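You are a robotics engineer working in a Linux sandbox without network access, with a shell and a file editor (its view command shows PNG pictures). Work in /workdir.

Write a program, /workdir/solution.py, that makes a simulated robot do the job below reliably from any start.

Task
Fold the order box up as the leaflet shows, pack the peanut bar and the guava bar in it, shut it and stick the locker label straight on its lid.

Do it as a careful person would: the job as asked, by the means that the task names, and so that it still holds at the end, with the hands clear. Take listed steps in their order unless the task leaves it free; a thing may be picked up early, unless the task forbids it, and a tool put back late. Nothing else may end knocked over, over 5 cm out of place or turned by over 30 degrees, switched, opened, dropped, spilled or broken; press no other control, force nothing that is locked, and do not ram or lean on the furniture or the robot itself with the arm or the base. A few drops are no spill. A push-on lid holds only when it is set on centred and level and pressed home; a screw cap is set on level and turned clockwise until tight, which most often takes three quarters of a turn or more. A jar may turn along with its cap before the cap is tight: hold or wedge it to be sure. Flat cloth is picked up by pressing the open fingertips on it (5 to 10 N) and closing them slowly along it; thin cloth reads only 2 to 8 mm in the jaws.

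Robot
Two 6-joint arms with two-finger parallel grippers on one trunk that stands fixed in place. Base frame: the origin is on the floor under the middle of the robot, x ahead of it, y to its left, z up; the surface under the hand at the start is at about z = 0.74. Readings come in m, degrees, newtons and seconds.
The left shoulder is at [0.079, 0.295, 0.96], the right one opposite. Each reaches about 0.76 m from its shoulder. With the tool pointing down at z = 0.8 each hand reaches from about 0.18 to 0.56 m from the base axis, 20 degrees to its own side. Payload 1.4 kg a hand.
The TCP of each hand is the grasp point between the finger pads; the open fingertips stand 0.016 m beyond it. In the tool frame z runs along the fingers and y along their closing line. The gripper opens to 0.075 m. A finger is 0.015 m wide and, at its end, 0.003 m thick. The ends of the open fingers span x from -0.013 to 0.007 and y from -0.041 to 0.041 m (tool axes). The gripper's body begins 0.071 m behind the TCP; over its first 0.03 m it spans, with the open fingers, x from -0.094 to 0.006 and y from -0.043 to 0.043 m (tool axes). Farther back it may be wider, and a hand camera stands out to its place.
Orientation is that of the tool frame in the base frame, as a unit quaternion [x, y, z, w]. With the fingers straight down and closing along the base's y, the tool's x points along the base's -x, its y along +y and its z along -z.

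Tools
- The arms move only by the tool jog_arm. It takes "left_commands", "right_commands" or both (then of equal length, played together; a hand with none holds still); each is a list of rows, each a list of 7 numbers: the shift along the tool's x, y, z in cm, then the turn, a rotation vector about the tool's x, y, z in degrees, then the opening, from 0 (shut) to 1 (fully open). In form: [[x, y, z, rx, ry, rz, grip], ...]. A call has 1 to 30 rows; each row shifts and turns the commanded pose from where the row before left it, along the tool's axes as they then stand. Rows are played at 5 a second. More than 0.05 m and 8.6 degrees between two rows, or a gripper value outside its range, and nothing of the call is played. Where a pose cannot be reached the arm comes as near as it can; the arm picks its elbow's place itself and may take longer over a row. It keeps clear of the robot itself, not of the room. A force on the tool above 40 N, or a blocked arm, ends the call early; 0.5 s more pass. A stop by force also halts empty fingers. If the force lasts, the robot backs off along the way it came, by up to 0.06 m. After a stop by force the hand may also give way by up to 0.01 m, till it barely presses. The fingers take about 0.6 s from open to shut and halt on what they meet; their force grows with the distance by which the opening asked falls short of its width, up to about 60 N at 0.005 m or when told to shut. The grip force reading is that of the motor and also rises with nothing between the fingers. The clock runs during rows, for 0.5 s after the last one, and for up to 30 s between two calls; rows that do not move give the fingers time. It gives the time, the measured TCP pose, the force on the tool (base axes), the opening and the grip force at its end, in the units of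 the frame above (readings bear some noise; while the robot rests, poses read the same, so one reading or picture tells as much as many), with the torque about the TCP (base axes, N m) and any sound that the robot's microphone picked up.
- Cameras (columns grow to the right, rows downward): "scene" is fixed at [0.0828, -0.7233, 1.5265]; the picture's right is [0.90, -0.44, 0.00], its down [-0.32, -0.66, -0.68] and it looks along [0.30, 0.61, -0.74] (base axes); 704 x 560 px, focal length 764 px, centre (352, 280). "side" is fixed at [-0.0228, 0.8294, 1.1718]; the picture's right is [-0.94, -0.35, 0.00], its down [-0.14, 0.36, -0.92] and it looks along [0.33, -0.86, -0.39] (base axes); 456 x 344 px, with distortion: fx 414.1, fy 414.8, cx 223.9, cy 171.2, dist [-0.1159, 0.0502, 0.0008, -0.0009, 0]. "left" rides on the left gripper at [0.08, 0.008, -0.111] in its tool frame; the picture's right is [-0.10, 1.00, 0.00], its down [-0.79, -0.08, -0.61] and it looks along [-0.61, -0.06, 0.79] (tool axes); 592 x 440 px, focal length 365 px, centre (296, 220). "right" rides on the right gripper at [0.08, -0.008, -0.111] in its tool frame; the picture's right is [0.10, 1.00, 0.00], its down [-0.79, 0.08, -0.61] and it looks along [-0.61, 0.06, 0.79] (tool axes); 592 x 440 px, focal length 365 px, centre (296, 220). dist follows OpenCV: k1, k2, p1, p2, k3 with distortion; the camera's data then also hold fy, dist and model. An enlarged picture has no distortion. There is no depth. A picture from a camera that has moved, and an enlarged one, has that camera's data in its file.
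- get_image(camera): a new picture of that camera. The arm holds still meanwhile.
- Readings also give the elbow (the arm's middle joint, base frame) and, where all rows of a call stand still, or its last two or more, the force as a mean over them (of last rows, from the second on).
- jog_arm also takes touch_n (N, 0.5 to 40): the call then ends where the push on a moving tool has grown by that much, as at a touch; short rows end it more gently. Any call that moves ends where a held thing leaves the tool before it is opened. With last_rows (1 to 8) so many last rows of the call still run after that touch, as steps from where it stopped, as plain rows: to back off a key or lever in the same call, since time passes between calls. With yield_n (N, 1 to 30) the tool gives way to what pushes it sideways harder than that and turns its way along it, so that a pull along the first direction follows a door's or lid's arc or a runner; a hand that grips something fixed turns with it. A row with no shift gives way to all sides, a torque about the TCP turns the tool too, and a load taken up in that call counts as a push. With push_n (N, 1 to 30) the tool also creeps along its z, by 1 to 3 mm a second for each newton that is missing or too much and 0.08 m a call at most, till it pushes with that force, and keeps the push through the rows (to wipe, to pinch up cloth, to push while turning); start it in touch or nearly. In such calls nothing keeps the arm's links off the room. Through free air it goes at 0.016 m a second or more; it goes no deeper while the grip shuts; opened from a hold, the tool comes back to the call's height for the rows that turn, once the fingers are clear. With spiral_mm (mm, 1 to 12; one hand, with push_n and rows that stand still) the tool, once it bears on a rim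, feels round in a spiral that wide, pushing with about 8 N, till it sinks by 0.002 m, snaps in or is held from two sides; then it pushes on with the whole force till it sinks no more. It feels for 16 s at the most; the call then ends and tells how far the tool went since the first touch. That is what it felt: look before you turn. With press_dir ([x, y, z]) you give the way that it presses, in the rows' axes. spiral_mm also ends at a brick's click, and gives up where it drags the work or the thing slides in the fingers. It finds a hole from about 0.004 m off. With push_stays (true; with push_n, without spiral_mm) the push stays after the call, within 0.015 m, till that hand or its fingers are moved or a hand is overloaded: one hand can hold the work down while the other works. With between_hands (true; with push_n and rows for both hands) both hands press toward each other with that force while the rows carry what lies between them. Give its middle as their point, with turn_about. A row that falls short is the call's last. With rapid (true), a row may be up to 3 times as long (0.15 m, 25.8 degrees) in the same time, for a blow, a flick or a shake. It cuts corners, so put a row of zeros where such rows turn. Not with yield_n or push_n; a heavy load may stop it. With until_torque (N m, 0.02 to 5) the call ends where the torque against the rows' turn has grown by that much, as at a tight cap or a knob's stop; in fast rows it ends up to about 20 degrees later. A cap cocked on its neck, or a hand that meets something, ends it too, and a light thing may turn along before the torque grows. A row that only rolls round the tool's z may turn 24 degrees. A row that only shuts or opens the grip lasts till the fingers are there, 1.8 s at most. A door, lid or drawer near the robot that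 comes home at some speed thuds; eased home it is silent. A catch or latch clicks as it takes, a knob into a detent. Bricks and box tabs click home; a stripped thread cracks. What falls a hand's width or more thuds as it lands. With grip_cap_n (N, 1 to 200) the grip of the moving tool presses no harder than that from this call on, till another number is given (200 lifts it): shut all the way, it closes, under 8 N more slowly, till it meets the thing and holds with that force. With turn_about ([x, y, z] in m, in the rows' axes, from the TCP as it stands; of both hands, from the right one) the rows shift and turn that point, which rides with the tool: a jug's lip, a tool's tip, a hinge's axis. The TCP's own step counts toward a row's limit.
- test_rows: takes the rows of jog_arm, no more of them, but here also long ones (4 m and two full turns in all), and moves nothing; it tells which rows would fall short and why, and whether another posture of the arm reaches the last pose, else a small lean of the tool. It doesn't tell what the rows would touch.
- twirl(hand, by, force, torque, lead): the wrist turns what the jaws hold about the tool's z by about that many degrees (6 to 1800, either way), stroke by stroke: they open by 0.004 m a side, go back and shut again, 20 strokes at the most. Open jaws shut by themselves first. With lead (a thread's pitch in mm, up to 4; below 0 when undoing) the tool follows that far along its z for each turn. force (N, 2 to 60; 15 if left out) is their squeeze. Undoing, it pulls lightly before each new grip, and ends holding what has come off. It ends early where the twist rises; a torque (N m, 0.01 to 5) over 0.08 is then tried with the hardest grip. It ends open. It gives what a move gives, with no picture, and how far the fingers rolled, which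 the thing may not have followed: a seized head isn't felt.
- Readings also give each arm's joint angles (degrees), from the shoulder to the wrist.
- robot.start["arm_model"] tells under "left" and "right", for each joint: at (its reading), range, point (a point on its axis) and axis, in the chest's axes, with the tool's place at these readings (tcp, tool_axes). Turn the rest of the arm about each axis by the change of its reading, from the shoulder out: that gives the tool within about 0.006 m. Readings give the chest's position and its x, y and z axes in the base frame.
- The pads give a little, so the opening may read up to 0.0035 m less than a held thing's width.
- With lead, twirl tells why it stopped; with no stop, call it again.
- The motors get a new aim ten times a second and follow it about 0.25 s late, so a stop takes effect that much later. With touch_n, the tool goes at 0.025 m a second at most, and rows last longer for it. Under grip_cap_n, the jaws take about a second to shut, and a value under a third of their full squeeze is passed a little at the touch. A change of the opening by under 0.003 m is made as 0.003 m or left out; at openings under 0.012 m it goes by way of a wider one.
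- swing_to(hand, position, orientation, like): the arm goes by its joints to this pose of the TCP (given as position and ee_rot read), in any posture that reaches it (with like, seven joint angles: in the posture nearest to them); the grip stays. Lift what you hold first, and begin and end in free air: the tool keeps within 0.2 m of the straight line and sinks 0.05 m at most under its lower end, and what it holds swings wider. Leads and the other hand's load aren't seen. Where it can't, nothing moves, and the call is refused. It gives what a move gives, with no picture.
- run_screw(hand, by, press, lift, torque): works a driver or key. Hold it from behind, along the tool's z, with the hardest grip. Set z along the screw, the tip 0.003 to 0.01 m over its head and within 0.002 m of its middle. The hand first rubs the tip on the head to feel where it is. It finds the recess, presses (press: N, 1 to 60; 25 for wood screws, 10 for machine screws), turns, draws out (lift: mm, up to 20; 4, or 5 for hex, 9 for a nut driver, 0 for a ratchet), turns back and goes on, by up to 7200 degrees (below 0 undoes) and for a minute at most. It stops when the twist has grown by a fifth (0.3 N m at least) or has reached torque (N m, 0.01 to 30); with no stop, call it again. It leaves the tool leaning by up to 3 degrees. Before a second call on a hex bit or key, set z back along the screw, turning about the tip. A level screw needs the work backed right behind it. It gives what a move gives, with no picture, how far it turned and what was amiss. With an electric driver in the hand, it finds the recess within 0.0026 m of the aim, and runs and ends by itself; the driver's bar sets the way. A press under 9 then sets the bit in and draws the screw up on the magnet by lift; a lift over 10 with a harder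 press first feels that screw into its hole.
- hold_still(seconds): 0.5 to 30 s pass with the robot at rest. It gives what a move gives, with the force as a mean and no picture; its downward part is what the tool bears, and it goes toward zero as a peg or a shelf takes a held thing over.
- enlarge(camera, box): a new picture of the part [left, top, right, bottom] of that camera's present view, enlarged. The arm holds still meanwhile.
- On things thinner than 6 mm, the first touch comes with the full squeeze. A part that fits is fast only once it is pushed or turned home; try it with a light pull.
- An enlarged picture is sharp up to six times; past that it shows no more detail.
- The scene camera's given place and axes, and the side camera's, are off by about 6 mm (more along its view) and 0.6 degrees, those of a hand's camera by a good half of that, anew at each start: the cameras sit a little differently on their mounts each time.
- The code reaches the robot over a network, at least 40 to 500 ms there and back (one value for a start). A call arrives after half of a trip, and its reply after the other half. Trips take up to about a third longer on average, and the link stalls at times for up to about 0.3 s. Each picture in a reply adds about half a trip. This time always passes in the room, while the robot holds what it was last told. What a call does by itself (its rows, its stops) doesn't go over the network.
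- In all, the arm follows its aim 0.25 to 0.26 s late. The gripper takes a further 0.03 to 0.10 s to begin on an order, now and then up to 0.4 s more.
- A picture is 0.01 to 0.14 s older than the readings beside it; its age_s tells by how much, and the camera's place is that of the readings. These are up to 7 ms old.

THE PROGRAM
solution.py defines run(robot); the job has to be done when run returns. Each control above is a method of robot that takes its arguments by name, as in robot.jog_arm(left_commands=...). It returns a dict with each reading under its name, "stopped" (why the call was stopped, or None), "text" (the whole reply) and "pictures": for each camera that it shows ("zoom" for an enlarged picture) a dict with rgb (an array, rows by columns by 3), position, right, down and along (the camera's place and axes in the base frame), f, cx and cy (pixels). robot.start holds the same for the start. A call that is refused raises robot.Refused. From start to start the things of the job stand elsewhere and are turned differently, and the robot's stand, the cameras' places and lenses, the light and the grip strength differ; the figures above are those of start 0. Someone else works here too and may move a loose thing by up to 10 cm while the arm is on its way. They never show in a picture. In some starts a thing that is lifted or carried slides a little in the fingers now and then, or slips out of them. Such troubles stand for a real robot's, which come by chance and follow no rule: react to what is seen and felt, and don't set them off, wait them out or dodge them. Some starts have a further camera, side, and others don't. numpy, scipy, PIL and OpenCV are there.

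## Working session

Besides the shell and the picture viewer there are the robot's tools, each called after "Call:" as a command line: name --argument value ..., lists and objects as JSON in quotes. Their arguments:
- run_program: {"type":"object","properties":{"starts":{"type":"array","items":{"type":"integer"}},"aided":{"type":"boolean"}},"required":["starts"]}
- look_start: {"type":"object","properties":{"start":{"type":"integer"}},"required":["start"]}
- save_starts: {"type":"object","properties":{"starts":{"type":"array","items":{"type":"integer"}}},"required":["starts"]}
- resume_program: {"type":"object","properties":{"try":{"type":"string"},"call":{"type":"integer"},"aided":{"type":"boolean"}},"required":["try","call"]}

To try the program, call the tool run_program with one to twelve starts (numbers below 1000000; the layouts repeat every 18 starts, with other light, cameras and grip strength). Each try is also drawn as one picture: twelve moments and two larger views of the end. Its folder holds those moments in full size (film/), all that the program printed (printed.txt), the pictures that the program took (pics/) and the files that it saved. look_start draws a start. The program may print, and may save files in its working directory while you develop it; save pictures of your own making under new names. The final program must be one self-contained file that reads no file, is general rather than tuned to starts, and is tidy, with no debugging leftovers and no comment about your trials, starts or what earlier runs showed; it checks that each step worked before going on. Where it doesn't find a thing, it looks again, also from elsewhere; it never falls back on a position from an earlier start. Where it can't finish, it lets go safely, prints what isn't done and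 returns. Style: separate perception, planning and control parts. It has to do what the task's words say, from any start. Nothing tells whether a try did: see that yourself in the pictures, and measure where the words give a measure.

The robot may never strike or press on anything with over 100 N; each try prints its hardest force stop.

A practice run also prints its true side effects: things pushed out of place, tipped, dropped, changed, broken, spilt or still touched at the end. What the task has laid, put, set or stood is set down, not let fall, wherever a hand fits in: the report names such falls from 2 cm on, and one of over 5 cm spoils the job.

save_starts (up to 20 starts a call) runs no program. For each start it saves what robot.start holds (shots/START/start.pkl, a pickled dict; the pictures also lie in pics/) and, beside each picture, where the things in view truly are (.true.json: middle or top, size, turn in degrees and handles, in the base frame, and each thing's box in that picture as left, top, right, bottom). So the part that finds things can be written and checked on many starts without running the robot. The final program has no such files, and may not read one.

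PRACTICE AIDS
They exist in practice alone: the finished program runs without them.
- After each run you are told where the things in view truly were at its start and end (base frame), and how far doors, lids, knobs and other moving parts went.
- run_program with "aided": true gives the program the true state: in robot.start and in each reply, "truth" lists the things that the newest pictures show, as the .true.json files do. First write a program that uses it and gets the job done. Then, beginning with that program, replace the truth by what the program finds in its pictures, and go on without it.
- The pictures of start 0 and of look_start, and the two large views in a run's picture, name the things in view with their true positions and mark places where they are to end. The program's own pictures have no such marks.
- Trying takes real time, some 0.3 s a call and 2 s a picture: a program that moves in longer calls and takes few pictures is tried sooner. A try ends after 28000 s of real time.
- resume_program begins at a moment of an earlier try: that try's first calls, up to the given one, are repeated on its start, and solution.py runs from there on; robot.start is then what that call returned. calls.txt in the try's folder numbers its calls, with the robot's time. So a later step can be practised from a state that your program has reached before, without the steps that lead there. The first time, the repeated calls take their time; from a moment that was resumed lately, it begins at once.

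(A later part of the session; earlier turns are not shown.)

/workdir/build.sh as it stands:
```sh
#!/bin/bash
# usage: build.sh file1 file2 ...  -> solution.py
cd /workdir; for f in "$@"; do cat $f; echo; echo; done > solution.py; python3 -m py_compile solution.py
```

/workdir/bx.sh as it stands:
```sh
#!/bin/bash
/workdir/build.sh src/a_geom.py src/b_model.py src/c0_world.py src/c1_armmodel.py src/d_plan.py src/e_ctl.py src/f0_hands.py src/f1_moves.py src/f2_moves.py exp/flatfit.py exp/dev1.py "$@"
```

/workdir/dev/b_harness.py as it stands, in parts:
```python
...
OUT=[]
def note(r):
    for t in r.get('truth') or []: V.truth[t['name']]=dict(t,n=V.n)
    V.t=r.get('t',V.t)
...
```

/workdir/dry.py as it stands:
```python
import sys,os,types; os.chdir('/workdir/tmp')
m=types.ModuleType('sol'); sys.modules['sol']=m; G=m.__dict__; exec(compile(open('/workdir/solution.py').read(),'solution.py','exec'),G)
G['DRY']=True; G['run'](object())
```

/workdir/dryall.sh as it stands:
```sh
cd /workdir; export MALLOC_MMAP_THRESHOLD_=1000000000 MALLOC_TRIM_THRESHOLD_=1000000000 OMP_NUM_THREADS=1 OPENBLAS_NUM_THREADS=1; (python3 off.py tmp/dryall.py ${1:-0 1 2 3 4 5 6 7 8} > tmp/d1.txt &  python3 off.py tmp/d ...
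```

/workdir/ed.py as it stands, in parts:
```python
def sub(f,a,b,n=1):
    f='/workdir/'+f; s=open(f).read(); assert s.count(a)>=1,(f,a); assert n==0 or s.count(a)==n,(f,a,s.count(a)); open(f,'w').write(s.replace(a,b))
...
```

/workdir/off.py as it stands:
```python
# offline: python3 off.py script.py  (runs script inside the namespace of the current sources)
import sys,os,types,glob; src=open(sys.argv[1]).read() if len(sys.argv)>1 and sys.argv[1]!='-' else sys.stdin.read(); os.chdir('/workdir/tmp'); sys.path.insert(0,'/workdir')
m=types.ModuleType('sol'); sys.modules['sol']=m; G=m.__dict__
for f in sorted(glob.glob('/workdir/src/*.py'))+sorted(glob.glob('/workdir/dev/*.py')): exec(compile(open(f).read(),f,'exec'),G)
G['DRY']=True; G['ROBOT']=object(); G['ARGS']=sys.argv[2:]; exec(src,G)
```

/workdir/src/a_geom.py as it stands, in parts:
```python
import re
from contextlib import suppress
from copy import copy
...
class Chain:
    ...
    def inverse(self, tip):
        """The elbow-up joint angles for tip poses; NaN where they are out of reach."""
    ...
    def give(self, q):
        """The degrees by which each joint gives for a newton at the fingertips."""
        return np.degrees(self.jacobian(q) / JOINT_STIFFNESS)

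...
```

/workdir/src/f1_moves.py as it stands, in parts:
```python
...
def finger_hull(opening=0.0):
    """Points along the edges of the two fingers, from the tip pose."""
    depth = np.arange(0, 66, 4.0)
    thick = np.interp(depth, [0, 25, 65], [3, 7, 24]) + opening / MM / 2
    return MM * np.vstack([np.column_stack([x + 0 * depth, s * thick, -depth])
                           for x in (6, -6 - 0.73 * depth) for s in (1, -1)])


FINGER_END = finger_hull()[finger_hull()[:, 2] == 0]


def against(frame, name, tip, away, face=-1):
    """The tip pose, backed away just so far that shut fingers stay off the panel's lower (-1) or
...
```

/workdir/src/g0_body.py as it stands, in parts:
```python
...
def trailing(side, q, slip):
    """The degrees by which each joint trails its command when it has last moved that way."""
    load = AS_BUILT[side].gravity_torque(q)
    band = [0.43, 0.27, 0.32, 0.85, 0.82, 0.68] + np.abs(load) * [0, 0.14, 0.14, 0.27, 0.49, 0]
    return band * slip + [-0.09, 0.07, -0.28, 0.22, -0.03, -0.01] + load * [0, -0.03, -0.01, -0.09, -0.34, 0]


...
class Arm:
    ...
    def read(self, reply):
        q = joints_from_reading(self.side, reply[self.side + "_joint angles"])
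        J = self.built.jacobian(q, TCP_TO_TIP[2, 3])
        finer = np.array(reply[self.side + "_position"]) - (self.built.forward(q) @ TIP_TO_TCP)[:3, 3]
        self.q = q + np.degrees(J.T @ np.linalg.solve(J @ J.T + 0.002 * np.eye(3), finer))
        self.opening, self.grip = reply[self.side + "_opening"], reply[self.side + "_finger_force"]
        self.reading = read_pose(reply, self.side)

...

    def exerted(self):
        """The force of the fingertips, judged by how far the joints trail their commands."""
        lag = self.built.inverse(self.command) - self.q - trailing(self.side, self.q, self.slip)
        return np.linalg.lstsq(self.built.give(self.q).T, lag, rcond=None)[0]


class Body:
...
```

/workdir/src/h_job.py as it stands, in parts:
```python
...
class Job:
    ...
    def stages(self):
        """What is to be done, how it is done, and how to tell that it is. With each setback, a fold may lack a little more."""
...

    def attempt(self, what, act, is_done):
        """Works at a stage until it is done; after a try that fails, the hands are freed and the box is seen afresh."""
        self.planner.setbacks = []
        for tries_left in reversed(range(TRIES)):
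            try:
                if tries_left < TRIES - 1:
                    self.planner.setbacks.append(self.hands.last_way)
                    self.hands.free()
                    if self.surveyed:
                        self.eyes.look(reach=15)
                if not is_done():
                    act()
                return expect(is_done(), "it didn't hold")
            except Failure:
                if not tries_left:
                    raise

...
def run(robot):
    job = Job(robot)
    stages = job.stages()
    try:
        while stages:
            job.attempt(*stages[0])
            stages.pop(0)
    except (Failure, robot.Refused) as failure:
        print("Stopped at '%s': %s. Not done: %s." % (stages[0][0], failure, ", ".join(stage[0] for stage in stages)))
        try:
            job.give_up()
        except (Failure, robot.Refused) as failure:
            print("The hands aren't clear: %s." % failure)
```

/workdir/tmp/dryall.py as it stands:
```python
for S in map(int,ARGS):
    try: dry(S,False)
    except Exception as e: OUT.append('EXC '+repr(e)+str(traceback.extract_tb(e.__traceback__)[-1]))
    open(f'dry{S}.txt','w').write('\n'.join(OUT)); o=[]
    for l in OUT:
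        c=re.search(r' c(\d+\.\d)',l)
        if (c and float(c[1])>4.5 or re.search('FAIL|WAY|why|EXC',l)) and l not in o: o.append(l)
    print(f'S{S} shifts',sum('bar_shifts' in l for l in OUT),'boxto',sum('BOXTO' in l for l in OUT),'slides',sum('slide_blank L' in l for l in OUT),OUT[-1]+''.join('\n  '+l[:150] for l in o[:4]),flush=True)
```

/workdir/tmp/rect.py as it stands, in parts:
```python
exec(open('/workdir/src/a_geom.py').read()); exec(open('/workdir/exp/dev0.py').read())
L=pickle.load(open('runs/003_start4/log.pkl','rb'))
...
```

```bash
cd /workdir && cat src/f2_moves.py src/f3_places.py
```

```text
BAR_BALLS = np.vstack([chain_of_balls((-34, y, 0, 10), (34, y, 0, 10), 4) for y in (-17, 17)])


def bar_grips(bar, hand_leans):
    """Ways to take a bar by its long sides: the tip pose in the bar's frame, and the steps up to the lift."""
    for side, turn, lean in product(SIDES, (0, 180), hand_leans):
        held = standing(hand(0, lean), np.array([-0.005, 0, -0.009 if lean[1] else -0.004]), 0.06)
        grasp = bar @ pose(rot(Z, turn)) @ held
        yield side, lean, held, [Step(drawn_back(grasp, 0.075), WIDEST), Step(drawn_back(grasp, 0.025), WIDEST, exact=True),
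                                 Step(grasp, WIDEST, pace=0.005), Step(shifted(grasp, 0.015 * Z), check=True)]


def bar_packs(world, bar, across):
    """Ways to lay a bar from front to back in the tray, this many mm left of its middle. The hand
    leans toward the robot there, so that it clears the lid."""
    moves = []
    for side, lean, held, steps in bar_grips(bar, [(-30, 0), (-36, 0)]):
        def laid(back, height, opening=0.0, inward=0.0, **more):
            place = np.array([back, across - np.sign(across) * inward, height + 10]) * MM
            return Step(world.box @ pose(p=place) @ held, opening, **more)

        steps = steps + [laid(-2, 80, inward=10), laid(-2, 66, inward=5, exact=True), laid(0, 8), laid(9, 4, pace=0.004),
                         laid(9, 0, push=-3 * Z, pace=0.003), laid(9, 0), laid(9, 0, 0.06, squeeze=FULL_GRIP),
                         laid(2, 25, 0.06), laid(-6, 80, 0.06, 10)]
        moves.append(Move(side, steps, (lean[0] / 60) ** 2, lean))
    return moves


def bar_shifts(bar, goals):
    """Ways to put a bar down elsewhere on the table; each goal comes with its cost."""
    moves = []
    for side, lean, held, steps in bar_grips(bar, list(product((-45, -30, -15, 0, 15, 25), (0, -12, 12)))):
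        for cost, goal in goals:
            laid = goal @ held
            ending = [Step(shifted(laid, 0.015 * Z)), Step(laid, push=-3 * Z, pace=0.004), Step(laid),
                      Step(laid, WIDEST, squeeze=FULL_GRIP), Step(shifted(laid, 0.05 * Z), WIDEST)]
            moves.append(Move(side, steps + ending, cost + (lean[0] / 40) ** 2 + (lean[1] / 8) ** 2, (lean, *goal[:2, 3])))
    return moves


# A wing's angle, and the left hand's heading and lean as it sweeps it there, under the tuck flap
WING_SWEEP = [(0, -70, 0, 60), (55, -70, -10, 62), (110, -72, -22, 68), (165, -78, -26, 77)]


def wing_folds(world, side, goal):
    name, mirror = side + " wing", SIGN[side]
    course, moves = there_and_back(world.angles[name], goal, 22), []
    states = [{name: angle, "lid": world.angles["lid"] + effort * np.interp(angle, [45, 120, 160], [12, 0, -4])} for angle, effort, _ in course]
    frames = [world.frames(**state)[name] for state in states]
    for turn, upright in product((0, -20, 20), (0, 9, 18)):
        steps = []
        for (angle, effort, is_goal), state, frame in zip(course, states, frames):
            heading, ahead, out = looked_up(WING_SWEEP, angle)
            out -= np.interp(angle, [55, 120], [upright, 0])
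            tip = pose(world.box[:3, :3] @ hand(mirror * (heading + turn), (ahead, mirror * out)), apply(frame, [0.155, mirror * 0.117, 0]))
            steps.append(Step(against(frame, name, tip, -frame[:3, 2])[0], 0.0, 2.8 * effort * frame[:3, 2], state,
                              dwell=is_goal * SETTING, tracked=effort == 1))
        first, last = (shifted(steps[i].tip, -0.015 * frames[i][:3, 2]) for i in (0, -1))
        clear = 0.04 * mirror * world.box[:3, 1] + 0.02 * Z
        steps = [Step(shifted(first, clear)), Step(first, exact=True)] + steps
        steps += [Step(tip, angles=steps[-1].angles) for tip in (last, shifted(last, clear))]
        moves.append(Move(side, steps, abs(turn) / 20 + upright / 5, (turn, upright)))
    return moves


def tuck_folds(world, goal):
    """Ways to pinch the tuck flap of the upright lid and bend it forward; the upper finger alone then presses
    it on. All the while the hand pushes down along the lid, so that the box and the lid's own crease stay as they are."""
    leaning = {"lid": -3.0}
    upright, hinge, moves, start = Hinge(world, "tuck"), Hinge(world, "tuck", **leaning), [], world.angles["tuck"]
    for side, flip, slant, along in product(SIDES, (1, -1), (15, 30, 45), (0, 20, 40)):
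        finger = OuterFinger(hinge, 53.4, -SIGN[side] * along, flip, -SIGN[side] * slant)

        def pressing(angle, force, **more):
            tilt, overlap, opening, back = (np.interp(angle, [100, goal], ends) for ends in ((16, 22), (19, 24), (20, 32), (0.1, 0.4)))
            step = finger.under(angle, tilt, overlap, opening, pace=0.005, **more)
            return replace(step, push=force * (back * world.box[:3, 0] - Z))

        grip = Step(pose(astride(upright, start, flip, finger.slant), upright.point(finger.along, 39, start)))
        steps = [Step(drawn_back(grip.tip, 0.05), 0.04), Step(grip.tip, 0.04, exact=True), grip, grip]
        folds = carried(world, "tuck", grip, [{"tuck": a, **leaning} for a in span(start, 80, 21)[1:]])
        steps += [replace(step, push=-7 * Z) for step in [grip] + folds]
        steps += [pressing(105, 6, tracked=True), pressing(goal, 5.5, dwell=3.0, tracked=True), pressing(95, 1.5), pressing(70, 0)]
        steps += [replace(steps[-1], tip=drawn_back(shifted(steps[-1].tip, 0.008 * Z), by)) for by in (0.0, 0.05)]
        moves.append(Move(side, steps, (slant / 60) ** 2, (flip, slant, along)))
    return moves


WEDGED = 126  # with the tuck flap bent this far the wedge doesn't slip, and the flap keeps the spring that holds the lid shut


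@dataclass
class Wedge:
    """A hand astride the ridge between the lid and its bent tuck flap, leaning to its own side by the slant."""
    world: World
    side: str
    slant: float
    radius: float  # mm from the ridge to where the front finger bears on the flap

    def facing(self, lean):
        """The hand's orientation, leaning toward the box's front, and the way from its front finger to its rear one."""
        mirror = SIGN[self.side]
        R = self.world.box[:3, :3] @ rot(Y, -lean) @ hand(-90 * mirror, (0, self.slant * mirror))
        return R, mirror * R[:, 1]

    def on(self, name, beyond, state):
        """The point of a panel's outside that lies this many mm beyond the ridge, and the way into the panel there."""
        frame = self.world.frames(**state)[name]
        return apply(frame, np.array([223.6 + beyond, SIGN[self.side] * 28, -1.5]) * MM), frame[:3, 2]

    def step(self, lid, tuck, spare=0.0, push=0.0, clear=0.0, **more):
        """The front finger bears on the tuck flap; the rear one keeps the spare mm from the lid."""
        state, lean, radius = {"lid": lid, "tuck": tuck}, max(lid - 38, 0), self.radius - 4 * (tuck < WEDGED)
        (R, rearward), (front, _), (ridge, inward) = self.facing(lean), self.on("tuck", radius, state), self.on("lid", 0, state)
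        opening = min((ridge - front) @ inward / (rearward @ inward) + spare * MM, WIDEST)
        push = push * self.world.box[:3, :3] @ [sin(lean / 2), 0, -cos(lean / 2)]
        return Step(pose(R, front + rearward * opening / 2 + clear * MM * Z), opening, push, state, 0.005, **more)

    def bending(self, lid, tuck, spare, push):
        """The front finger pushes the tuck flap toward the lid's crease, so that the lid stays as it is."""
        return replace(self.step(lid, tuck, spare, tracked=True), push=-push * Hinge(self.world, "lid").ray(1.1 * lid + 8))

    def pressing(self, lid, push, lean=-4.0, opening=0.064, clear=0.0, **more):
        """The rear finger bears on the lid."""
        state, (R, rearward) = {"lid": lid, "tuck": 90.0 + (90 - lid) / 2}, self.facing(lean)
        return Step(pose(R, self.on("lid", -42, state)[0] - opening / 2 * rearward + clear * MM * Z), opening, -push * Z, state, 0.005, **more)

    def home(self):
        """The steps that press the lid home and leave it."""
        return [self.pressing(81, 3.5), self.pressing(90, 4), self.pressing(91, 10, dwell=SETTING), self.pressing(90, 0), self.pressing(90, 0, clear=50)]


def lid_shuts(world):
    """Ways to shut the lid: one finger bends the tuck flap far in, the other closes on the lid behind
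    it, and the two carry that wedge down until the flap is inside the front wall. The rear finger
    then presses the lid home."""
    moves, lid, tuck = [], max(world.angles["lid"], 0.0), world.angles["tuck"]
    for wedge in (Wedge(world, side, slant, 33 + lid / 8) for side, slant in product(SIDES, (15, 25, 35))):
        steps = [wedge.step(lid, tuck, 25, clear=35), wedge.step(lid, tuck, 25, clear=15, exact=True)]
        steps += [wedge.bending(1.1 * lid, *way) for way in ((tuck + 15, 15, 2.5), (110, 4, 4), (WEDGED, 0, 3.5))]
        steps[-1].check = True
        steps += [wedge.step(down, WEDGED, 0, np.interp(down, [15, 50], [2.0, 1.0]), tracked=True) for down in span(min(lid + 16, 60), 72, 19)]
        steps[-1].check = True
        steps += [wedge.pressing(76, 3.5, 20, 0.041), wedge.pressing(78, 3.5, 6, 0.048), *wedge.home()]
        moves.append(Move(wedge.side, steps, abs(wedge.slant - 25) / 30, wedge.slant))
    return moves


def lid_presses(world):
    """Ways to press home a lid whose tuck flap is already inside the front wall."""
    wedges, lid = [Wedge(world, side, 25, 33) for side in SIDES], world.angles["lid"]
    return [Move(wedge.side, [wedge.pressing(lid, 0, clear=30), wedge.pressing(lid, 0, clear=5), *wedge.home()]) for wedge in wedges]


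PINCH = np.array([-0.009, 0.0, 0.0])  # where the fingers meet on the label
HANGING_STRIP = turn_about(PINCH, Y, 35) @ inv(STRIP_TO_LABEL)  # and about where its coloured strip then droops to


def label_grip(angle, flip, slant):
    """In the label's frame, the tip pose that pinches its near edge by the faces, with the hand raised by the angle."""
    return pose(rot(Y, angle - 90) @ hand(-90 * flip, (0, slant)), PINCH)


def lid_middle(world):
    return pose(world.box[:3, :3], apply(world.frames()["lid"], [0.1689, 0, -CARD / 2]))


def on_lower_finger(tip, opening, **more):
    """The step at which the lower of the two open fingers is where the shut ones are in this pose."""
    return Step(shifted(tip, opening / 2 * tip[:3, 1] * np.sign(tip[2, 1])), opening, **more)


def label_takes(world, label):
    """Ways to get a finger under the part of the label that stands out from the feeder, to pinch it
    and to peel it off; each ends in the pose in which that grip lays it on the lid."""
    moves = []
    for side, way in product(SIDES, product((40, 48, 56), (1, -1), (0, -15, -30, 15, 30))):
        grip, wide = label_grip(*way), 29 / cos(way[0])

        def at(x, z, opening=0.0, **more):
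            return on_lower_finger(label @ shifted(grip, np.array([x, 0, z]) * MM), opening * MM, **more)

        steps = [at(-35, 25, wide), at(-26, -19, wide), at(0, -19, wide, exact=True), at(0, -9, wide * 0.55, pace=0.004),
                 at(0, -4, 10, pace=0.003), at(0, -4, 10), at(1, -1, 0), at(1, -1, squeeze=25.0), at(0, 14, pace=0.003),
                 at(-10, 45, pace=0.004, check=True), Step(shifted(lid_middle(world) @ grip, 0.05 * Z)), Step(lid_middle(world) @ grip)]
        moves.append(Move(side, steps, ((way[0] - 35) / 18) ** 2 + (way[2] / 30) ** 2, way))
    return moves


def label_laying(world, side, held):
    """The steps that lay down a label whose strip has this pose in the hand: its far edge comes first, and the
    rest is turned down about that. Then those that draw the lower finger out from under it."""
    lid, tip = lid_middle(world), pose(HANGING_STRIP[:3, :3]) @ inv(held)
    (x, y, z), R = tip[:3, 3], tip[:3, :3]
    length, droop = np.hypot(x, z) + 0.005, np.degrees(np.arctan2(z, -x))
    arc = [lid @ pose(R, (0.023 - length * cos(angle), y, length * sin(angle))) for angle in np.linspace(droop, 5, 4)]
    out = shifted(arc[-1], -0.028 * unit(arc[-1][:3, 2] * [1, 1, 0] + lid[:3, 0]))
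    return Move(side, [Step(shifted(arc[0], 0.025 * Z)), Step(shifted(arc[0], 0.012 * Z), exact=True),
                       *(Step(tip, pace=0.003) for tip in arc), Step(arc[-1], push=-2 * Z, check=True),
                       on_lower_finger(arc[-1], 0.01), on_lower_finger(arc[-1], 0.01, squeeze=FULL_GRIP),
                       on_lower_finger(out, 0.01, pace=0.003), on_lower_finger(drawn_back(out, 0.03), 0.01)])


def label_holds(world, side):
    """Ways to press the label's far part on the lid while the other hand still has its near edge."""
    moves, lid = [], lid_middle(world)
    for heading, ahead, out in product((-120, -90, -60, -30, 0), (0, 12, 24), (25, 40, 52)):
        tip = lid @ standing(hand(SIGN[side] * heading, (ahead, SIGN[side] * out)), np.array([0.012, SIGN[side] * 0.024, 0]))
        steps = [Step(drawn_back(tip, 0.045)), Step(shifted(tip, 0.008 * Z), exact=True), Step(tip, pace=0.003), Step(tip, push=-6 * Z)]
        moves.append(Move(side, steps, (out / 80) ** 2, (heading, ahead, out)))
    return moves


def label_presses(world):
    """Ways to press the label on all over, from its middle outward, with both fingertips."""
    moves, lid = [], lid_middle(world)
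    for side, lean in product(SIDES, (0, -12, -24)):
        steps = []
        for opening, row in product((0.008, 0.027, 0.046, 0.064), (0.0, 0.015, -0.015)):
            tip = lid @ standing(hand(0, (lean, 0)), row * X)
            above = Step(shifted(tip, 0.008 * Z), opening)
            steps += [replace(above, exact=not steps), Step(tip, opening, pace=0.004), *[Step(tip, opening, -7 * Z)] * 3, above, above]
        moves.append(Move(side, [Step(shifted(steps[0].tip, 0.03 * Z))] + steps, (lean / 16) ** 2, lean))
    return moves
RIM = EDGES[EDGES[:, 6] > 0][::4, :3]  # points round the flat blank
NEAR_RIM = RIM[RIM[:, 0] < 0.115]  # those that stay low once the lid is up
BLANK_MIDDLE = pose(p=(0.05, 0.0, 0.0))


def lying(x, y, yaw=0.0, height=CARD / 2):
    return pose(rot(Z, yaw), (x, y, TABLE + height))


def rim_gaps(block, boxes, rim=RIM):
    return block.gaps((apply(np.array(boxes), rim), 0.0)).min(axis=-1)


def blank_costs(world, boxes, berth):
    """How near the flat blank comes, in each of these poses, to what stands on the table for good."""
    blocks = [block for name, block in world.blocks().items() if name not in BARS] + [SHELF]
    return sum(crowding(rim_gaps(block, boxes), berth) for block in blocks)


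def work_place(world):
    """Where both hands can get at the box from all sides. While the lid lies back, it needs room before the leaflet."""
    xs, ys = np.arange(0.352, 0.39, 0.004), np.arange(0.03, 0.108, 0.005)
    boxes = np.array([lying(x, y) for x, y in product(xs, ys)])
    is_open, blocks = world.angles["back"] < 60, world.blocks()
    costs = ((((0.374 if is_open else 0.386, 0.03) - boxes[:, :2, 3]) / (0.02, 0.05)) ** 2).sum(axis=1)
    costs += 14 * crowding(rim_gaps(blocks["feeder"], boxes, NEAR_RIM), 0.1)
    if is_open and "leaflet" in blocks:
        costs += crowding(rim_gaps(blocks["leaflet"], boxes), 0.04) + 300 * np.maximum(0, -rim_gaps(blocks["leaflet"], boxes))
    return boxes[costs.argmin()]


def first_place_costs(world, boxes):
    """How ill each pose of the flat blank suits the first fold, for which a finger needs table before its front edge."""
    boxes, goal = np.array(boxes), work_place(world)
    front = apply(boxes, np.array([[-0.1153, -0.06, 0], [-0.1153, 0.06, 0]]))[..., 0]
    yaws = np.array([yaw_of(box) for box in boxes])
    return ((((boxes - goal)[:, :2, 3] / [0.07, 0.05]) ** 2).sum(axis=1) + (yaws / 16) ** 2 + 4 * blank_costs(world, boxes, 0.015)
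            + 6 * crowding(front.mean(axis=1) - world.table_edge, 0.042) + 60 * crowding(front.max(axis=1) - SHELF_FRONT, 0.075))


def first_places(world):
    """The poses of the flat blank that promise most for the first fold, the best first."""
    boxes = [lying(*place) for place in product(np.arange(0.3, 0.47, 0.008), np.arange(-0.03, 0.16, 0.03), range(-24, 25, 8))]
    return [boxes[i] for i in np.argsort(first_place_costs(world, boxes))[:60]]


def blank_course(world, goal):
    """Poses through which the flat blank slides to the goal."""
    start, goal = world.box @ BLANK_MIDDLE, goal @ BLANK_MIDDLE
    distance, angle = gap(start, goal)
    shares, courses = np.linspace(0, 1, int(max(distance / 0.02, angle / 8)) + 2)[1:], []
    for detour in product(np.arange(-0.06, 0.07, 0.02), repeat=2):
        course = [shifted(blend(start, goal, s), sin(180 * s) * np.r_[detour, 0]) @ inv(BLANK_MIDDLE) for s in shares]
        courses.append((blank_costs(world, course, 0.02).sum() + 10 * np.hypot(*detour), course))
    return min(courses, key=lambda entry: entry[0])[1]


def slides(world, course, side):
    """Ways for one hand to press on its own end of the blank, where that lies flat, and to take it through these poses."""
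    moves, press, boxes = [], 6.0, np.array([world.box] + course)
    spots = [(0, 185), (0, 122), (35, 185), (-35, 185)] + [(-86, 60), (-85, 115), (85, 115), (170, 55), (250, 30)] * int(world.angles["front"] < 5)
    spots += [(u, -v) for u, v in spots]
    for spot, heading, lean in product(spots, (-40, 0, 40), product((0, -20, -35), (0, 20))):
        points = apply(boxes, np.array([*spot, 1.5]) * MM)
        aside = (SIGN[side] * (points - (boxes @ BLANK_MIDDLE)[:, :3, 3])[:, 1]).min()
        if aside > 0.07 and points[:, 0].min() > world.table_edge + 0.03:
            tips = standing(hand(heading, (lean[0], SIGN[side] * lean[1])), points)
            steps = [Step(shifted(tips[0], 0.04 * Z)), Step(shifted(tips[0], 0.005 * Z)), Step(tips[0], push=-press * Z, pace=0.003)]
            steps += [Step(tip, push=press * (0.38 * unit(way) - Z)) for tip, way in zip(tips[1:], np.diff(points, axis=0))]
            steps += [steps[-1], Step(tips[-1], push=-press * Z), Step(tips[-1]), Step(shifted(tips[-1], 0.04 * Z))]
            moves.append(Move(side, steps, (np.hypot(*lean) / 45) ** 2 + (heading / 120) ** 2 + 0.1 / aside, (spot, heading, lean)))
    return moves


def box_returns(world, goal):
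    """Ways to pinch the front wall, once that is up, and to take the box to the goal."""
    hinge, angle, moves = Hinge(world, "front"), world.angles["front"], []
    for side, flip, slant, along in product(SIDES, (1, -1), (-20, 0, 20, 40), (38, -38)):
        tip = pose(astride(hinge, angle, flip, SIGN[side] * slant), hinge.point(along, 38, angle))
        boxes = [blend(world.box, goal, share) for share in span(0, 1, 0.3)]
        steps = [Step(drawn_back(tip, 0.05), 0.034), Step(tip, 0.034, exact=True), Step(tip, squeeze=25.0)]
        steps += [Step(box @ inv(world.box) @ tip, box=box) for box in boxes]
        last = steps[-1]
        steps += [replace(last, exact=True), replace(last, opening=0.034, squeeze=FULL_GRIP), Step(drawn_back(last.tip, 0.05), 0.034, box=goal)]
        moves.append(Move(side, steps, (slant / 50) ** 2, (flip, slant, along)))
    return moves


def box_places(world):
    """Poses round the work place in which the box stands clear of all else."""
    work, rim = work_place(world), apply(inv(world.box), world.corners())
    boxes = [slid(work, way) for way in product((-20, 0, 20), (-30, 0, 30), (-12, 0, 12)) if any(way)]
    room = np.min([rim_gaps(block, boxes, rim) for block in world.blocks().values()], axis=0)
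    return [work] + [box for box, free in zip(boxes, room) if free > 0.015 and box[0, 3] > world.table_edge + 0.075]


def cost_at(planner, box, moves, touched, holds=None):
    """How hard the best of these moves would be with the box in another pose, and how far that is from its work place."""
    world, by = copy(planner.world), box @ inv(planner.world.box)
    world.box, (distance, angle) = box, gap(box, work_place(world))
    moves = [replace(move, steps=moved(move.steps, by)) for move in moves]
    return Planner(world, planner.arms).least_cost(moves, touched, holds and holds(world)) + (distance / 0.04) ** 2 + (angle / 15) ** 2


def needed_room(world, course):
    """Points of the table that the box passes on its course and that the fingers need round it afterward."""
    work = work_place(world)
    boxes = course + [blend(course[-1], work, s) for s in (0.5, 1.0)]
    margins = grid(np.linspace(-0.07, 0.09, 6), np.linspace(-0.26, 0.26, 15), 0.0).reshape(-1, 3)
    return np.vstack([apply(np.array(boxes), RIM).reshape(-1, 3), apply(work, margins)])


def bar_room(bar, points):
    return Block(bar, BAR / 2).gaps((points, 0.0)).min()


def bar_rests(world, name, points):
    """Free places for a bar on its own side of the box, clear of these points; each comes with its cost, the cheapest first."""
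    bar, others = world.bars[name], [block for other, block in world.blocks().items() if other != name]
    outline, goals = grid(np.linspace(-0.06, 0.05, 6), np.linspace(-0.04, 0.04, 4), 0.0).reshape(-1, 3), []
    farthest = max(0.52, *(abs(place[1, 3]) for place in world.bars.values()))
    for x, y in product(np.arange(max(0.32, world.table_edge + 0.07), 0.63, 0.03), np.arange(0.24, farthest, 0.025)):
        goal = lying(x, np.sign(bar[1, 3]) * y, 0, BAR[2] / 2)
        room = min([bar_room(goal, points)] + [rim_gaps(block, [goal], outline)[0] - block.berth for block in others])
        if room > 0.012:
            goals.append((crowding(room, 0.04) + 4 * gap(goal, bar)[0] + 3 * np.hypot(x - 0.44, y - 0.33), goal))
    return sorted(goals, key=lambda entry: entry[0])
```

```bash
cd /workdir && python3 - <<'E'
from ed import *
sub('src/f1_moves.py',"FINGER_END = finger_hull()[finger_hull()[:, 2] == 0]\n\n\n","")
ex='''
    def exerted(self):
        """The force of the fingertips, judged by how far the joints trail their commands."""
        lag = self.built.inverse(self.command) - self.q - trailing(self.side, self.q, self.slip)
        return np.linalg.lstsq(self.built.give(self.q).T, lag, rcond=None)[0]
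'''
sub('src/g0_body.py',ex,"")
t=open('dev/b_harness.py').read()
t=t.replace("def note(r):","""def _exerted(self):
    lag = self.built.inverse(self.command) - self.q - trailing(self.side, self.q, self.slip)
    return np.linalg.lstsq(self.built.give(self.q).T, lag, rcond=None)[0]
Arm.exerted=_exerted
def note(r):""",1)
open('dev/b_harness.py','w').write(t)
sub('src/h_job.py',"def attempt(self, what, act, is_done):","def attempt(self, act, is_done):")
sub('src/h_job.py',"job.attempt(*stages[0])","job.attempt(*stages[0][1:])")
sub('src/a_geom.py',"import re\n",'''"""Folds the order box up, packs the two bars in it, shuts it and sticks the locker label on its lid.

The parts: geometry and the models of arm, box and work place; perception, which fits those models
to pictures; planning, which offers ways to make each move and chooses among them; control, which
leads the soft arms through the chosen steps; and the job, a row of stages that are each checked.
"""

import re
''')
E
grep -n "attempt" dev/*.py dry.py; sed -n 215,260p dev/b_harness.py
```

```text
dev/b_harness.py:212:        job.attempt(what,logged(act),done); V.stage+=1
    B,A=trueangles(JOB.world); L=V.truth['locker label']
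    return 'label '+rr(apply(inv(B),L['centre'])*1e3)+' yaw %.0f tilt %d'%(wrap(L['yaw']+90-yawof(B),180),L['tilt'])+''.join(f' {ab(n)}={A[n]:.0f}' for n in A if abs(A[n]-90)>2.5 and n!='bottom')
def refresh(j):
    b=j.hands.body; b.robot=D(); b.robot.start={'pictures':j.eyes.first}; j.hands.rests={s:j.hands._rests(s) for s in SIDES}; b.robot=ROBOT; j.__dict__.setdefault('label_taken',False); j.hands.__dict__.setdefault('last_way',(None,None)); j.planner.setbacks=[]; j.world.worked=conv(j.world.worked,j.world.angles)
def run(robot):
    global ROBOT,JOB,V,T0,STOP; ROBOT=robot; dev_init(); T0=time.time()
    try:
        if RESUME:
            C=[(Uk(open('/workdir/runs/%s/ck_%d.pkl'%(r[0].replace('_','_start'),r[1]),'rb')).load(),r) for r in RESUME]
            (JOB,V),r=min(C,key=lambda c:abs(c[0][1].t-robot.start['t'])+100*sum(np.abs((a.reading@TIP_TO_TCP)[:3,3]-robot.start.get(s+'_position',0)).sum() for s,a in c[0][0].hands.arms.items())); refresh(JOB); log('resumed',r,robot.start['t'])
            if len(r)>2: STOP=r[2]
        else: note(robot.start); JOB=Job(robot)
        globals().get('main',stages_loop)(JOB); log('DONE' if STOP is None else 'STOPPED')
    except Exception as e: log('EXC',repr(e),[(f.name,f.lineno) for f in traceback.extract_tb(e.__traceback__) if f.name not in('f','_','<lambda>')][2:])
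    if V.stage>19 and SHUT and V.G is not None: log('FINAL',final())
    log(f'end real {time.time()-T0:.0f} cpu {time.process_time():.0f} pics {len(V.pics)}'); pickle.dump(dict(looks=V.looks,pics=V.pics,places=V.places),open('looks.pkl','wb'))
def dry(S,show=True,edge=None):
    global JOB,expect,ROBOT; dev_init(); OUT.clear(); ROBOT=R=D(); R.start=pickle.load(open(f'/workdir/shots/{S}/start.pkl','rb')); R.Refused=KeyError
    job=JOB=Job(R); w=job.world; V.truth={k:dict(v,n=0) for k,v in start_truth(S).items()}; w.box=truebox(w)[0]
    w.bars={n:truething(n) for n in BARS}; w.label=truething('label'); w.table_edge,w.leaflet=pickle.load(open('/workdir/tmp/lay.pkl','rb'))[S]
    job.surveyed=True; V.stage=1; expect=lambda c,o:None; job.hands.park(*SIDES)
    try: stages_loop(job)
    except Failure as e: log('EXC',e)
    log('t=%.0f calls %d'%(V.t,V.n))
    if show: print('\n'.join(OUT))
```

```bash
cd /workdir && sed -i 's/job.attempt(what,logged(act),done)/job.attempt(logged(act),done)/' dev/b_harness.py && timeout 500 ./dryall.sh "4" "8" | tail -8 | cut -c1-200; ./build.sh src/*.py && head -12 solution.py && tail -16 solution.py && md5sum solution.py && rm -rf src_good3 && cp -r src src_good3 && cp solution.py solution_good3.py
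```

```text
S4 shifts 1 boxto 2 slides 1 t=1079 calls 405
S8 shifts 1 boxto 1 slides 1 t=1070 calls 395
   # back_wall_folds R (90, 0) c5.3 leaflet:9@2 | hold L (10, 200, 1.5, 0) c0.2 
"""Folds the order box up, packs the two bars in it, shuts it and sticks the locker label on its lid.

The parts: geometry and the models of arm, box and work place; perception, which fits those models
to pictures; planning, which offers ways to make each move and chooses among them; control, which
leads the soft arms through the chosen steps; and the job, a row of stages that are each checked.
"""

import re
from contextlib import suppress
from copy import copy
from dataclasses import dataclass, field, replace
from functools import partial

def run(robot):
    job = Job(robot)
    stages = job.stages()
    try:
        while stages:
            job.attempt(*stages[0][1:])
            stages.pop(0)
    except (Failure, robot.Refused) as failure:
        print("Stopped at '%s': %s. Not done: %s." % (stages[0][0], failure, ", ".join(stage[0] for stage in stages)))
        try:
            job.give_up()
        except (Failure, robot.Refused) as failure:
            print("The hands aren't clear: %s." % failure)


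970972c80521a4788ed3526468b60aa3  solution.py
```

Call:
run_program --starts '[180,181,182,183,184,185,186,187,188,189,190,191]'

```text
start 180: the program ran to its end; ended at 1326 s after 759 calls; force stops 0; side effects: none; picture: runs/125_start180/film.png
truly, at the start (base frame, m): order box middle [0.346, 0.008, 0.741], turned -71.0 degrees; peanut bar middle [0.411, 0.255, 0.748], turned 12.0 degrees; order box inside top [0.35, 0.01, 0.743], turned -71.0 degrees; guava bar middle [0.297, 0.344, 0.748], turned -157.0 degrees; locker label middle [0.268, -0.398, 0.815], turned -74.0 degrees; order box left wall top middle [0.296, 0.155, 0.741], turned to 0.0 degrees (shut 90.0, open 0.0); order box left inner wall middle [0.286, 0.185, 0.741], turned to 0.0 degrees (shut 90.0, open 0.0); order box left outer wall middle [0.306, 0.124, 0.741], turned to -0.0 degrees (shut 90.0, open 0.0); order box front wall middle [0.265, -0.019, 0.741], turned to 0.0 degrees (shut 90.0, open 0.0); order box left front ear middle [0.229, 0.09, 0.741], turned to -0.0 degrees (shut 90.0, open 0.0); order box left back ear middle [0.389, 0.144, 0.741], turned to 0.0 degrees (shut 90.0, open 0.0); order box right front ear middle [0.303, -0.127, 0.741], turned to -0.0 degrees (shut 90.0, open 0.0); order box right outer wall middle [0.386, -0.107, 0.741], turned to -0.0 degrees (shut 90.0, open 0.0); order box right wall top middle [0.396, -0.138, 0.741], turned to 0.0 degrees (shut 90.0, open 0.0); order box left lid wing middle [0.474, 0.161, 0.741], turned to 0.0 degrees (shut 90.0, open 0.0); order box back wall middle [0.427, 0.036, 0.741], turned to -0.0 degrees (shut 90.0, open 0.0)
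truly, at the end (base frame, m): order box middle [0.392, 0.033, 0.741], turned -75.0 degrees; peanut bar middle [0.401, 0.005, 0.751], turned 104.0 degrees; order box inside top [0.396, 0.034, 0.743], turned -75.0 degrees; guava bar middle [0.386, 0.067, 0.751], turned -76.0 degrees; locker label middle [0.394, 0.033, 0.799], turned -76.0 degrees; label feeder middle [0.326, -0.382, 0.777], turned -74.0 degrees; order box right wall top middle [0.415, -0.054, 0.8], turned to 89.2 degrees (shut 90.0, open 0.0); order box right front ear middle [0.384, -0.062, 0.769], turned to 89.5 degrees (shut 90.0, open 0.0); order box left wall top middle [0.369, 0.12, 0.8], turned to 88.4 degrees (shut 90.0, open 0.0); order box right outer wall middle [0.415, -0.058, 0.771], turned to 89.5 degrees (shut 90.0, open 0.0); order box right inner wall middle [0.414, -0.051, 0.771], turned to 90.1 degrees (shut 90.0, open 0.0); order box right lid wing middle [0.413, -0.045, 0.776], turned to 94.3 degrees (shut 90.0, open 0.0); order box left front ear middle [0.338, 0.112, 0.769], turned to 89.5 degrees (shut 90.0, open 0.0); order box left outer wall middle [0.368, 0.123, 0.771], turned to 89.5 degrees (shut 90.0, open 0.0); order box right back ear middle [0.445, -0.046, 0.769], turned to 89.5 degrees (shut 90.0, open 0.0); order box left inner wall middle [0.37, 0.116, 0.771], turned to 90.9 degrees (shut 90.0, open 0.0)
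truly, parts that move: order box left wall top turns from 90 (shut) to 0 (open) degrees: 0 at the start, -0.2 to 93.8 on the way, 88.4 at the end; order box left inner wall turns from 90 (shut) to 0 (open) degrees: 0 at the start, 0 to 109.1 on the way, 90.9 at the end; order box left outer wall turns from 90 (shut) to 0 (open) degrees: -0 at the start, -0 to 90.4 on the way, 89.5 at the end; order box front wall turns from 90 (shut) to 0 (open) degrees: 0 at the start, 0 to 147.2 on the way, 89.4 at the end; order box left front ear turns from 90 (shut) to 0 (open) degrees: -0 at the start, -28.9 to 157.6 on the way, 89.5 at the end; order box left back ear turns from 90 (shut) to 0 (open) degrees: 0 at the start, -27.8 to 151.9 on the way, 89.5 at the end; order box right front ear turns from 90 (shut) to 0 (open) degrees: -0 at the start, -28.9 to 151 on the way, 89.5 at the end; order box right outer wall turns from 90 (shut) to 0 (open) degrees: -0 at the start, -0 to 90.4 on the way, 89.5 at the end

start 181: the program ran to its end; ended at 1324 s after 840 calls; force stops 1, the hardest at 40 N; side effects: none; picture: runs/125_start181/film.png
truly, at the start (base frame, m): order box middle [0.265, 0.152, 0.741], turned -100.0 degrees; peanut bar middle [0.433, 0.394, 0.748], turned -55.0 degrees; order box inside top [0.269, 0.151, 0.743], turned -100.0 degrees; guava bar middle [0.232, 0.493, 0.748], turned -31.0 degrees; locker label middle [0.44, -0.245, 0.815], turned -91.0 degrees; order box left inner wall middle [0.299, 0.336, 0.741], turned to 0.0 degrees (shut 90.0, open 0.0); order box right outer wall middle [0.243, 0.032, 0.741], turned to -0.0 degrees (shut 90.0, open 0.0); order box right wall top middle [0.237, 0.0, 0.741],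 turned to 0.0 degrees (shut 90.0, open 0.0); order box left wall top middle [0.293, 0.304, 0.741], turned to 0.0 degrees (shut 90.0, open 0.0); order box right back ear middle [0.327, 0.024, 0.741], turned to 0.0 degrees (shut 90.0, open 0.0); order box right inner wall middle [0.232, -0.032, 0.741], turned to 0.0 degrees (shut 90.0, open 0.0); order box right front ear middle [0.162, 0.054, 0.741], turned to -0.0 degrees (shut 90.0, open 0.0); order box left outer wall middle [0.287, 0.273, 0.741], turned to -0.0 degrees (shut 90.0, open 0.0); order box left back ear middle [0.369, 0.25, 0.741], turned to 0.0 degrees (shut 90.0, open 0.0); order box back wall middle [0.35, 0.137, 0.741], turned to -0.0 degrees (shut 90.0, open 0.0); order box front wall middle [0.181, 0.167, 0.741], turned to 0.0 degrees (shut 90.0, open 0.0)
truly, at the end (base frame, m): order box middle [0.371, 0.105, 0.741], turned -90.0 degrees; peanut bar middle [0.373, 0.074, 0.751], turned -90.0 degrees; order box inside top [0.375, 0.105, 0.743], turned -90.0 degrees; guava bar middle [0.374, 0.138, 0.751], turned -90.0 degrees; locker label middle [0.371, 0.105, 0.799], turned -90.0 degrees; order box left wall top middle [0.371, 0.195, 0.799], turned to 91.1 degrees (shut 90.0, open 0.0); order box left front ear middle [0.339, 0.195, 0.77], turned to 89.5 degrees (shut 90.0, open 0.0); order box left outer wall middle [0.371, 0.199, 0.771], turned to 89.5 degrees (shut 90.0, open 0.0); order box left lid wing middle [0.371, 0.186, 0.776], turned to 93.9 degrees (shut 90.0, open 0.0); order box left inner wall middle [0.371, 0.192, 0.771], turned to 88.2 degrees (shut 90.0, open 0.0); order box left back ear middle [0.402, 0.195, 0.769], turned to 89.5 degrees (shut 90.0, open 0.0); label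 feeder middle [0.5, -0.246, 0.777], turned -91.0 degrees; order box lid middle [0.371, 0.105, 0.797], turned to 91.2 degrees (shut 90.0, open 0.0); order box front wall middle [0.314, 0.105, 0.77], turned to 89.2 degrees (shut 90.0, open 0.0); order box tuck flap middle [0.317, 0.105, 0.769], turned to 88.4 degrees (shut 90.0, open 0.0); order box right wall top middle [0.371, 0.015, 0.8], turned to 88.5 degrees (shut 90.0, open 0.0)
truly, parts that move: order box left inner wall turns from 90 (shut) to 0 (open) degrees: 0 at the start, 0 to 99.2 on the way, 88.2 at the end; order box right outer wall turns from 90 (shut) to 0 (open) degrees: -0 at the start, -0 to 90.4 on the way, 89.5 at the end; order box right wall top turns from 90 (shut) to 0 (open) degrees: 0 at the start, -0.2 to 99.2 on the way, 88.5 at the end; order box left wall top turns from 90 (shut) to 0 (open) degrees: 0 at the start, -0.2 to 99.2 on the way, 91.1 at the end; order box right back ear turns from 90 (shut) to 0 (open) degrees: 0 at the start, -26.9 to 154 on the way, 89.5 at the end; order box right inner wall turns from 90 (shut) to 0 (open) degrees: 0 at the start, 0 to 109.3 on the way, 90.8 at the end; order box right front ear turns from 90 (shut) to 0 (open) degrees: -0 at the start, -36.1 to 152.2 on the way, 89.5 at the end; order box left outer wall turns from 90 (shut) to 0 (open) degrees: -0 at the start, -0 to 90.4 on the way, 89.5 at the end

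start 182: the program ran to its end; ended at 1691 s after 803 calls; force stops 0; side effects: none; picture: runs/125_start182/film.png
truly, at the start (base frame, m): order box middle [0.505, -0.015, 0.741], turned 50.0 degrees; peanut bar middle [0.351, 0.287, 0.748], turned -108.0 degrees; order box inside top [0.502, -0.013, 0.743], turned 50.0 degrees; guava bar middle [0.509, 0.317, 0.748], turned 155.0 degrees; locker label middle [0.495, -0.291, 0.815], turned -90.0 degrees; order box tuck flap middle [0.314, 0.146, 0.741], turned to -0.0 degrees (shut 90.0, open 0.0); order box right lid wing middle [0.441, 0.174, 0.741], turned to 0.0 degrees (shut 90.0, open 0.0); order box lid middle [0.376, 0.094, 0.741], turned to -0.0 degrees (shut 90.0, open 0.0); order box right back ear middle [0.515, 0.127, 0.741], turned to 0.0 degrees (shut 90.0, open 0.0); order box left lid wing middle [0.308, 0.016, 0.741], turned to 0.0 degrees (shut 90.0, open 0.0); order box back wall middle [0.44, 0.04, 0.741], turned to -0.0 degrees (shut 90.0, open 0.0); order box left back ear middle [0.367, -0.049, 0.741], turned to 0.0 degrees (shut 90.0, open 0.0); label feeder middle [0.555, -0.291, 0.777], turned -90.0 degrees; order box right outer wall middle [0.584, 0.078, 0.741], turned to -0.0 degrees (shut 90.0, open 0.0); order box right wall top middle [0.605, 0.103, 0.741], turned to 0.0 degrees (shut 90.0, open 0.0); order box right inner wall middle [0.625, 0.127, 0.741], turned to 0.0 degrees (shut 90.0, open 0.0)
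truly, at the end (base frame, m): order box middle [0.384, 0.063, 0.741], turned -94.0 degrees; peanut bar middle [0.384, 0.031, 0.751], turned -94.0 degrees; order box inside top [0.388, 0.063, 0.743], turned -94.0 degrees; guava bar middle [0.388, 0.096, 0.751], turned 86.0 degrees; locker label middle [0.382, 0.061, 0.799], turned -95.0 degrees; order box left wall top middle [0.39, 0.153, 0.8], turned to 87.9 degrees (shut 90.0, open 0.0); order box left front ear middle [0.358, 0.155, 0.769], turned to 89.5 degrees (shut 90.0, open 0.0); order box left outer wall middle [0.39, 0.157, 0.771], turned to 89.5 degrees (shut 90.0, open 0.0); order box left inner wall middle [0.39, 0.149, 0.771], turned to 91.4 degrees (shut 90.0, open 0.0); order box left lid wing middle [0.39, 0.144, 0.776], turned to 93.7 degrees (shut 90.0, open 0.0); order box left back ear middle [0.421, 0.151, 0.769], turned to 89.5 degrees (shut 90.0, open 0.0); order box right wall top middle [0.379, -0.027, 0.8], turned to 90.2 degrees (shut 90.0, open 0.0); order box right outer wall middle [0.379, -0.03, 0.771], turned to 89.5 degrees (shut 90.0, open 0.0); order box right front ear middle [0.347, -0.025, 0.769], turned to 89.5 degrees (shut 90.0, open 0.0); order box right inner wall middle [0.379, -0.023, 0.771], turned to 89.1 degrees (shut 90.0, open 0.0); order box right lid wing middle [0.38, -0.017, 0.776], turned to 95.8 degrees (shut 90.0, open 0.0)
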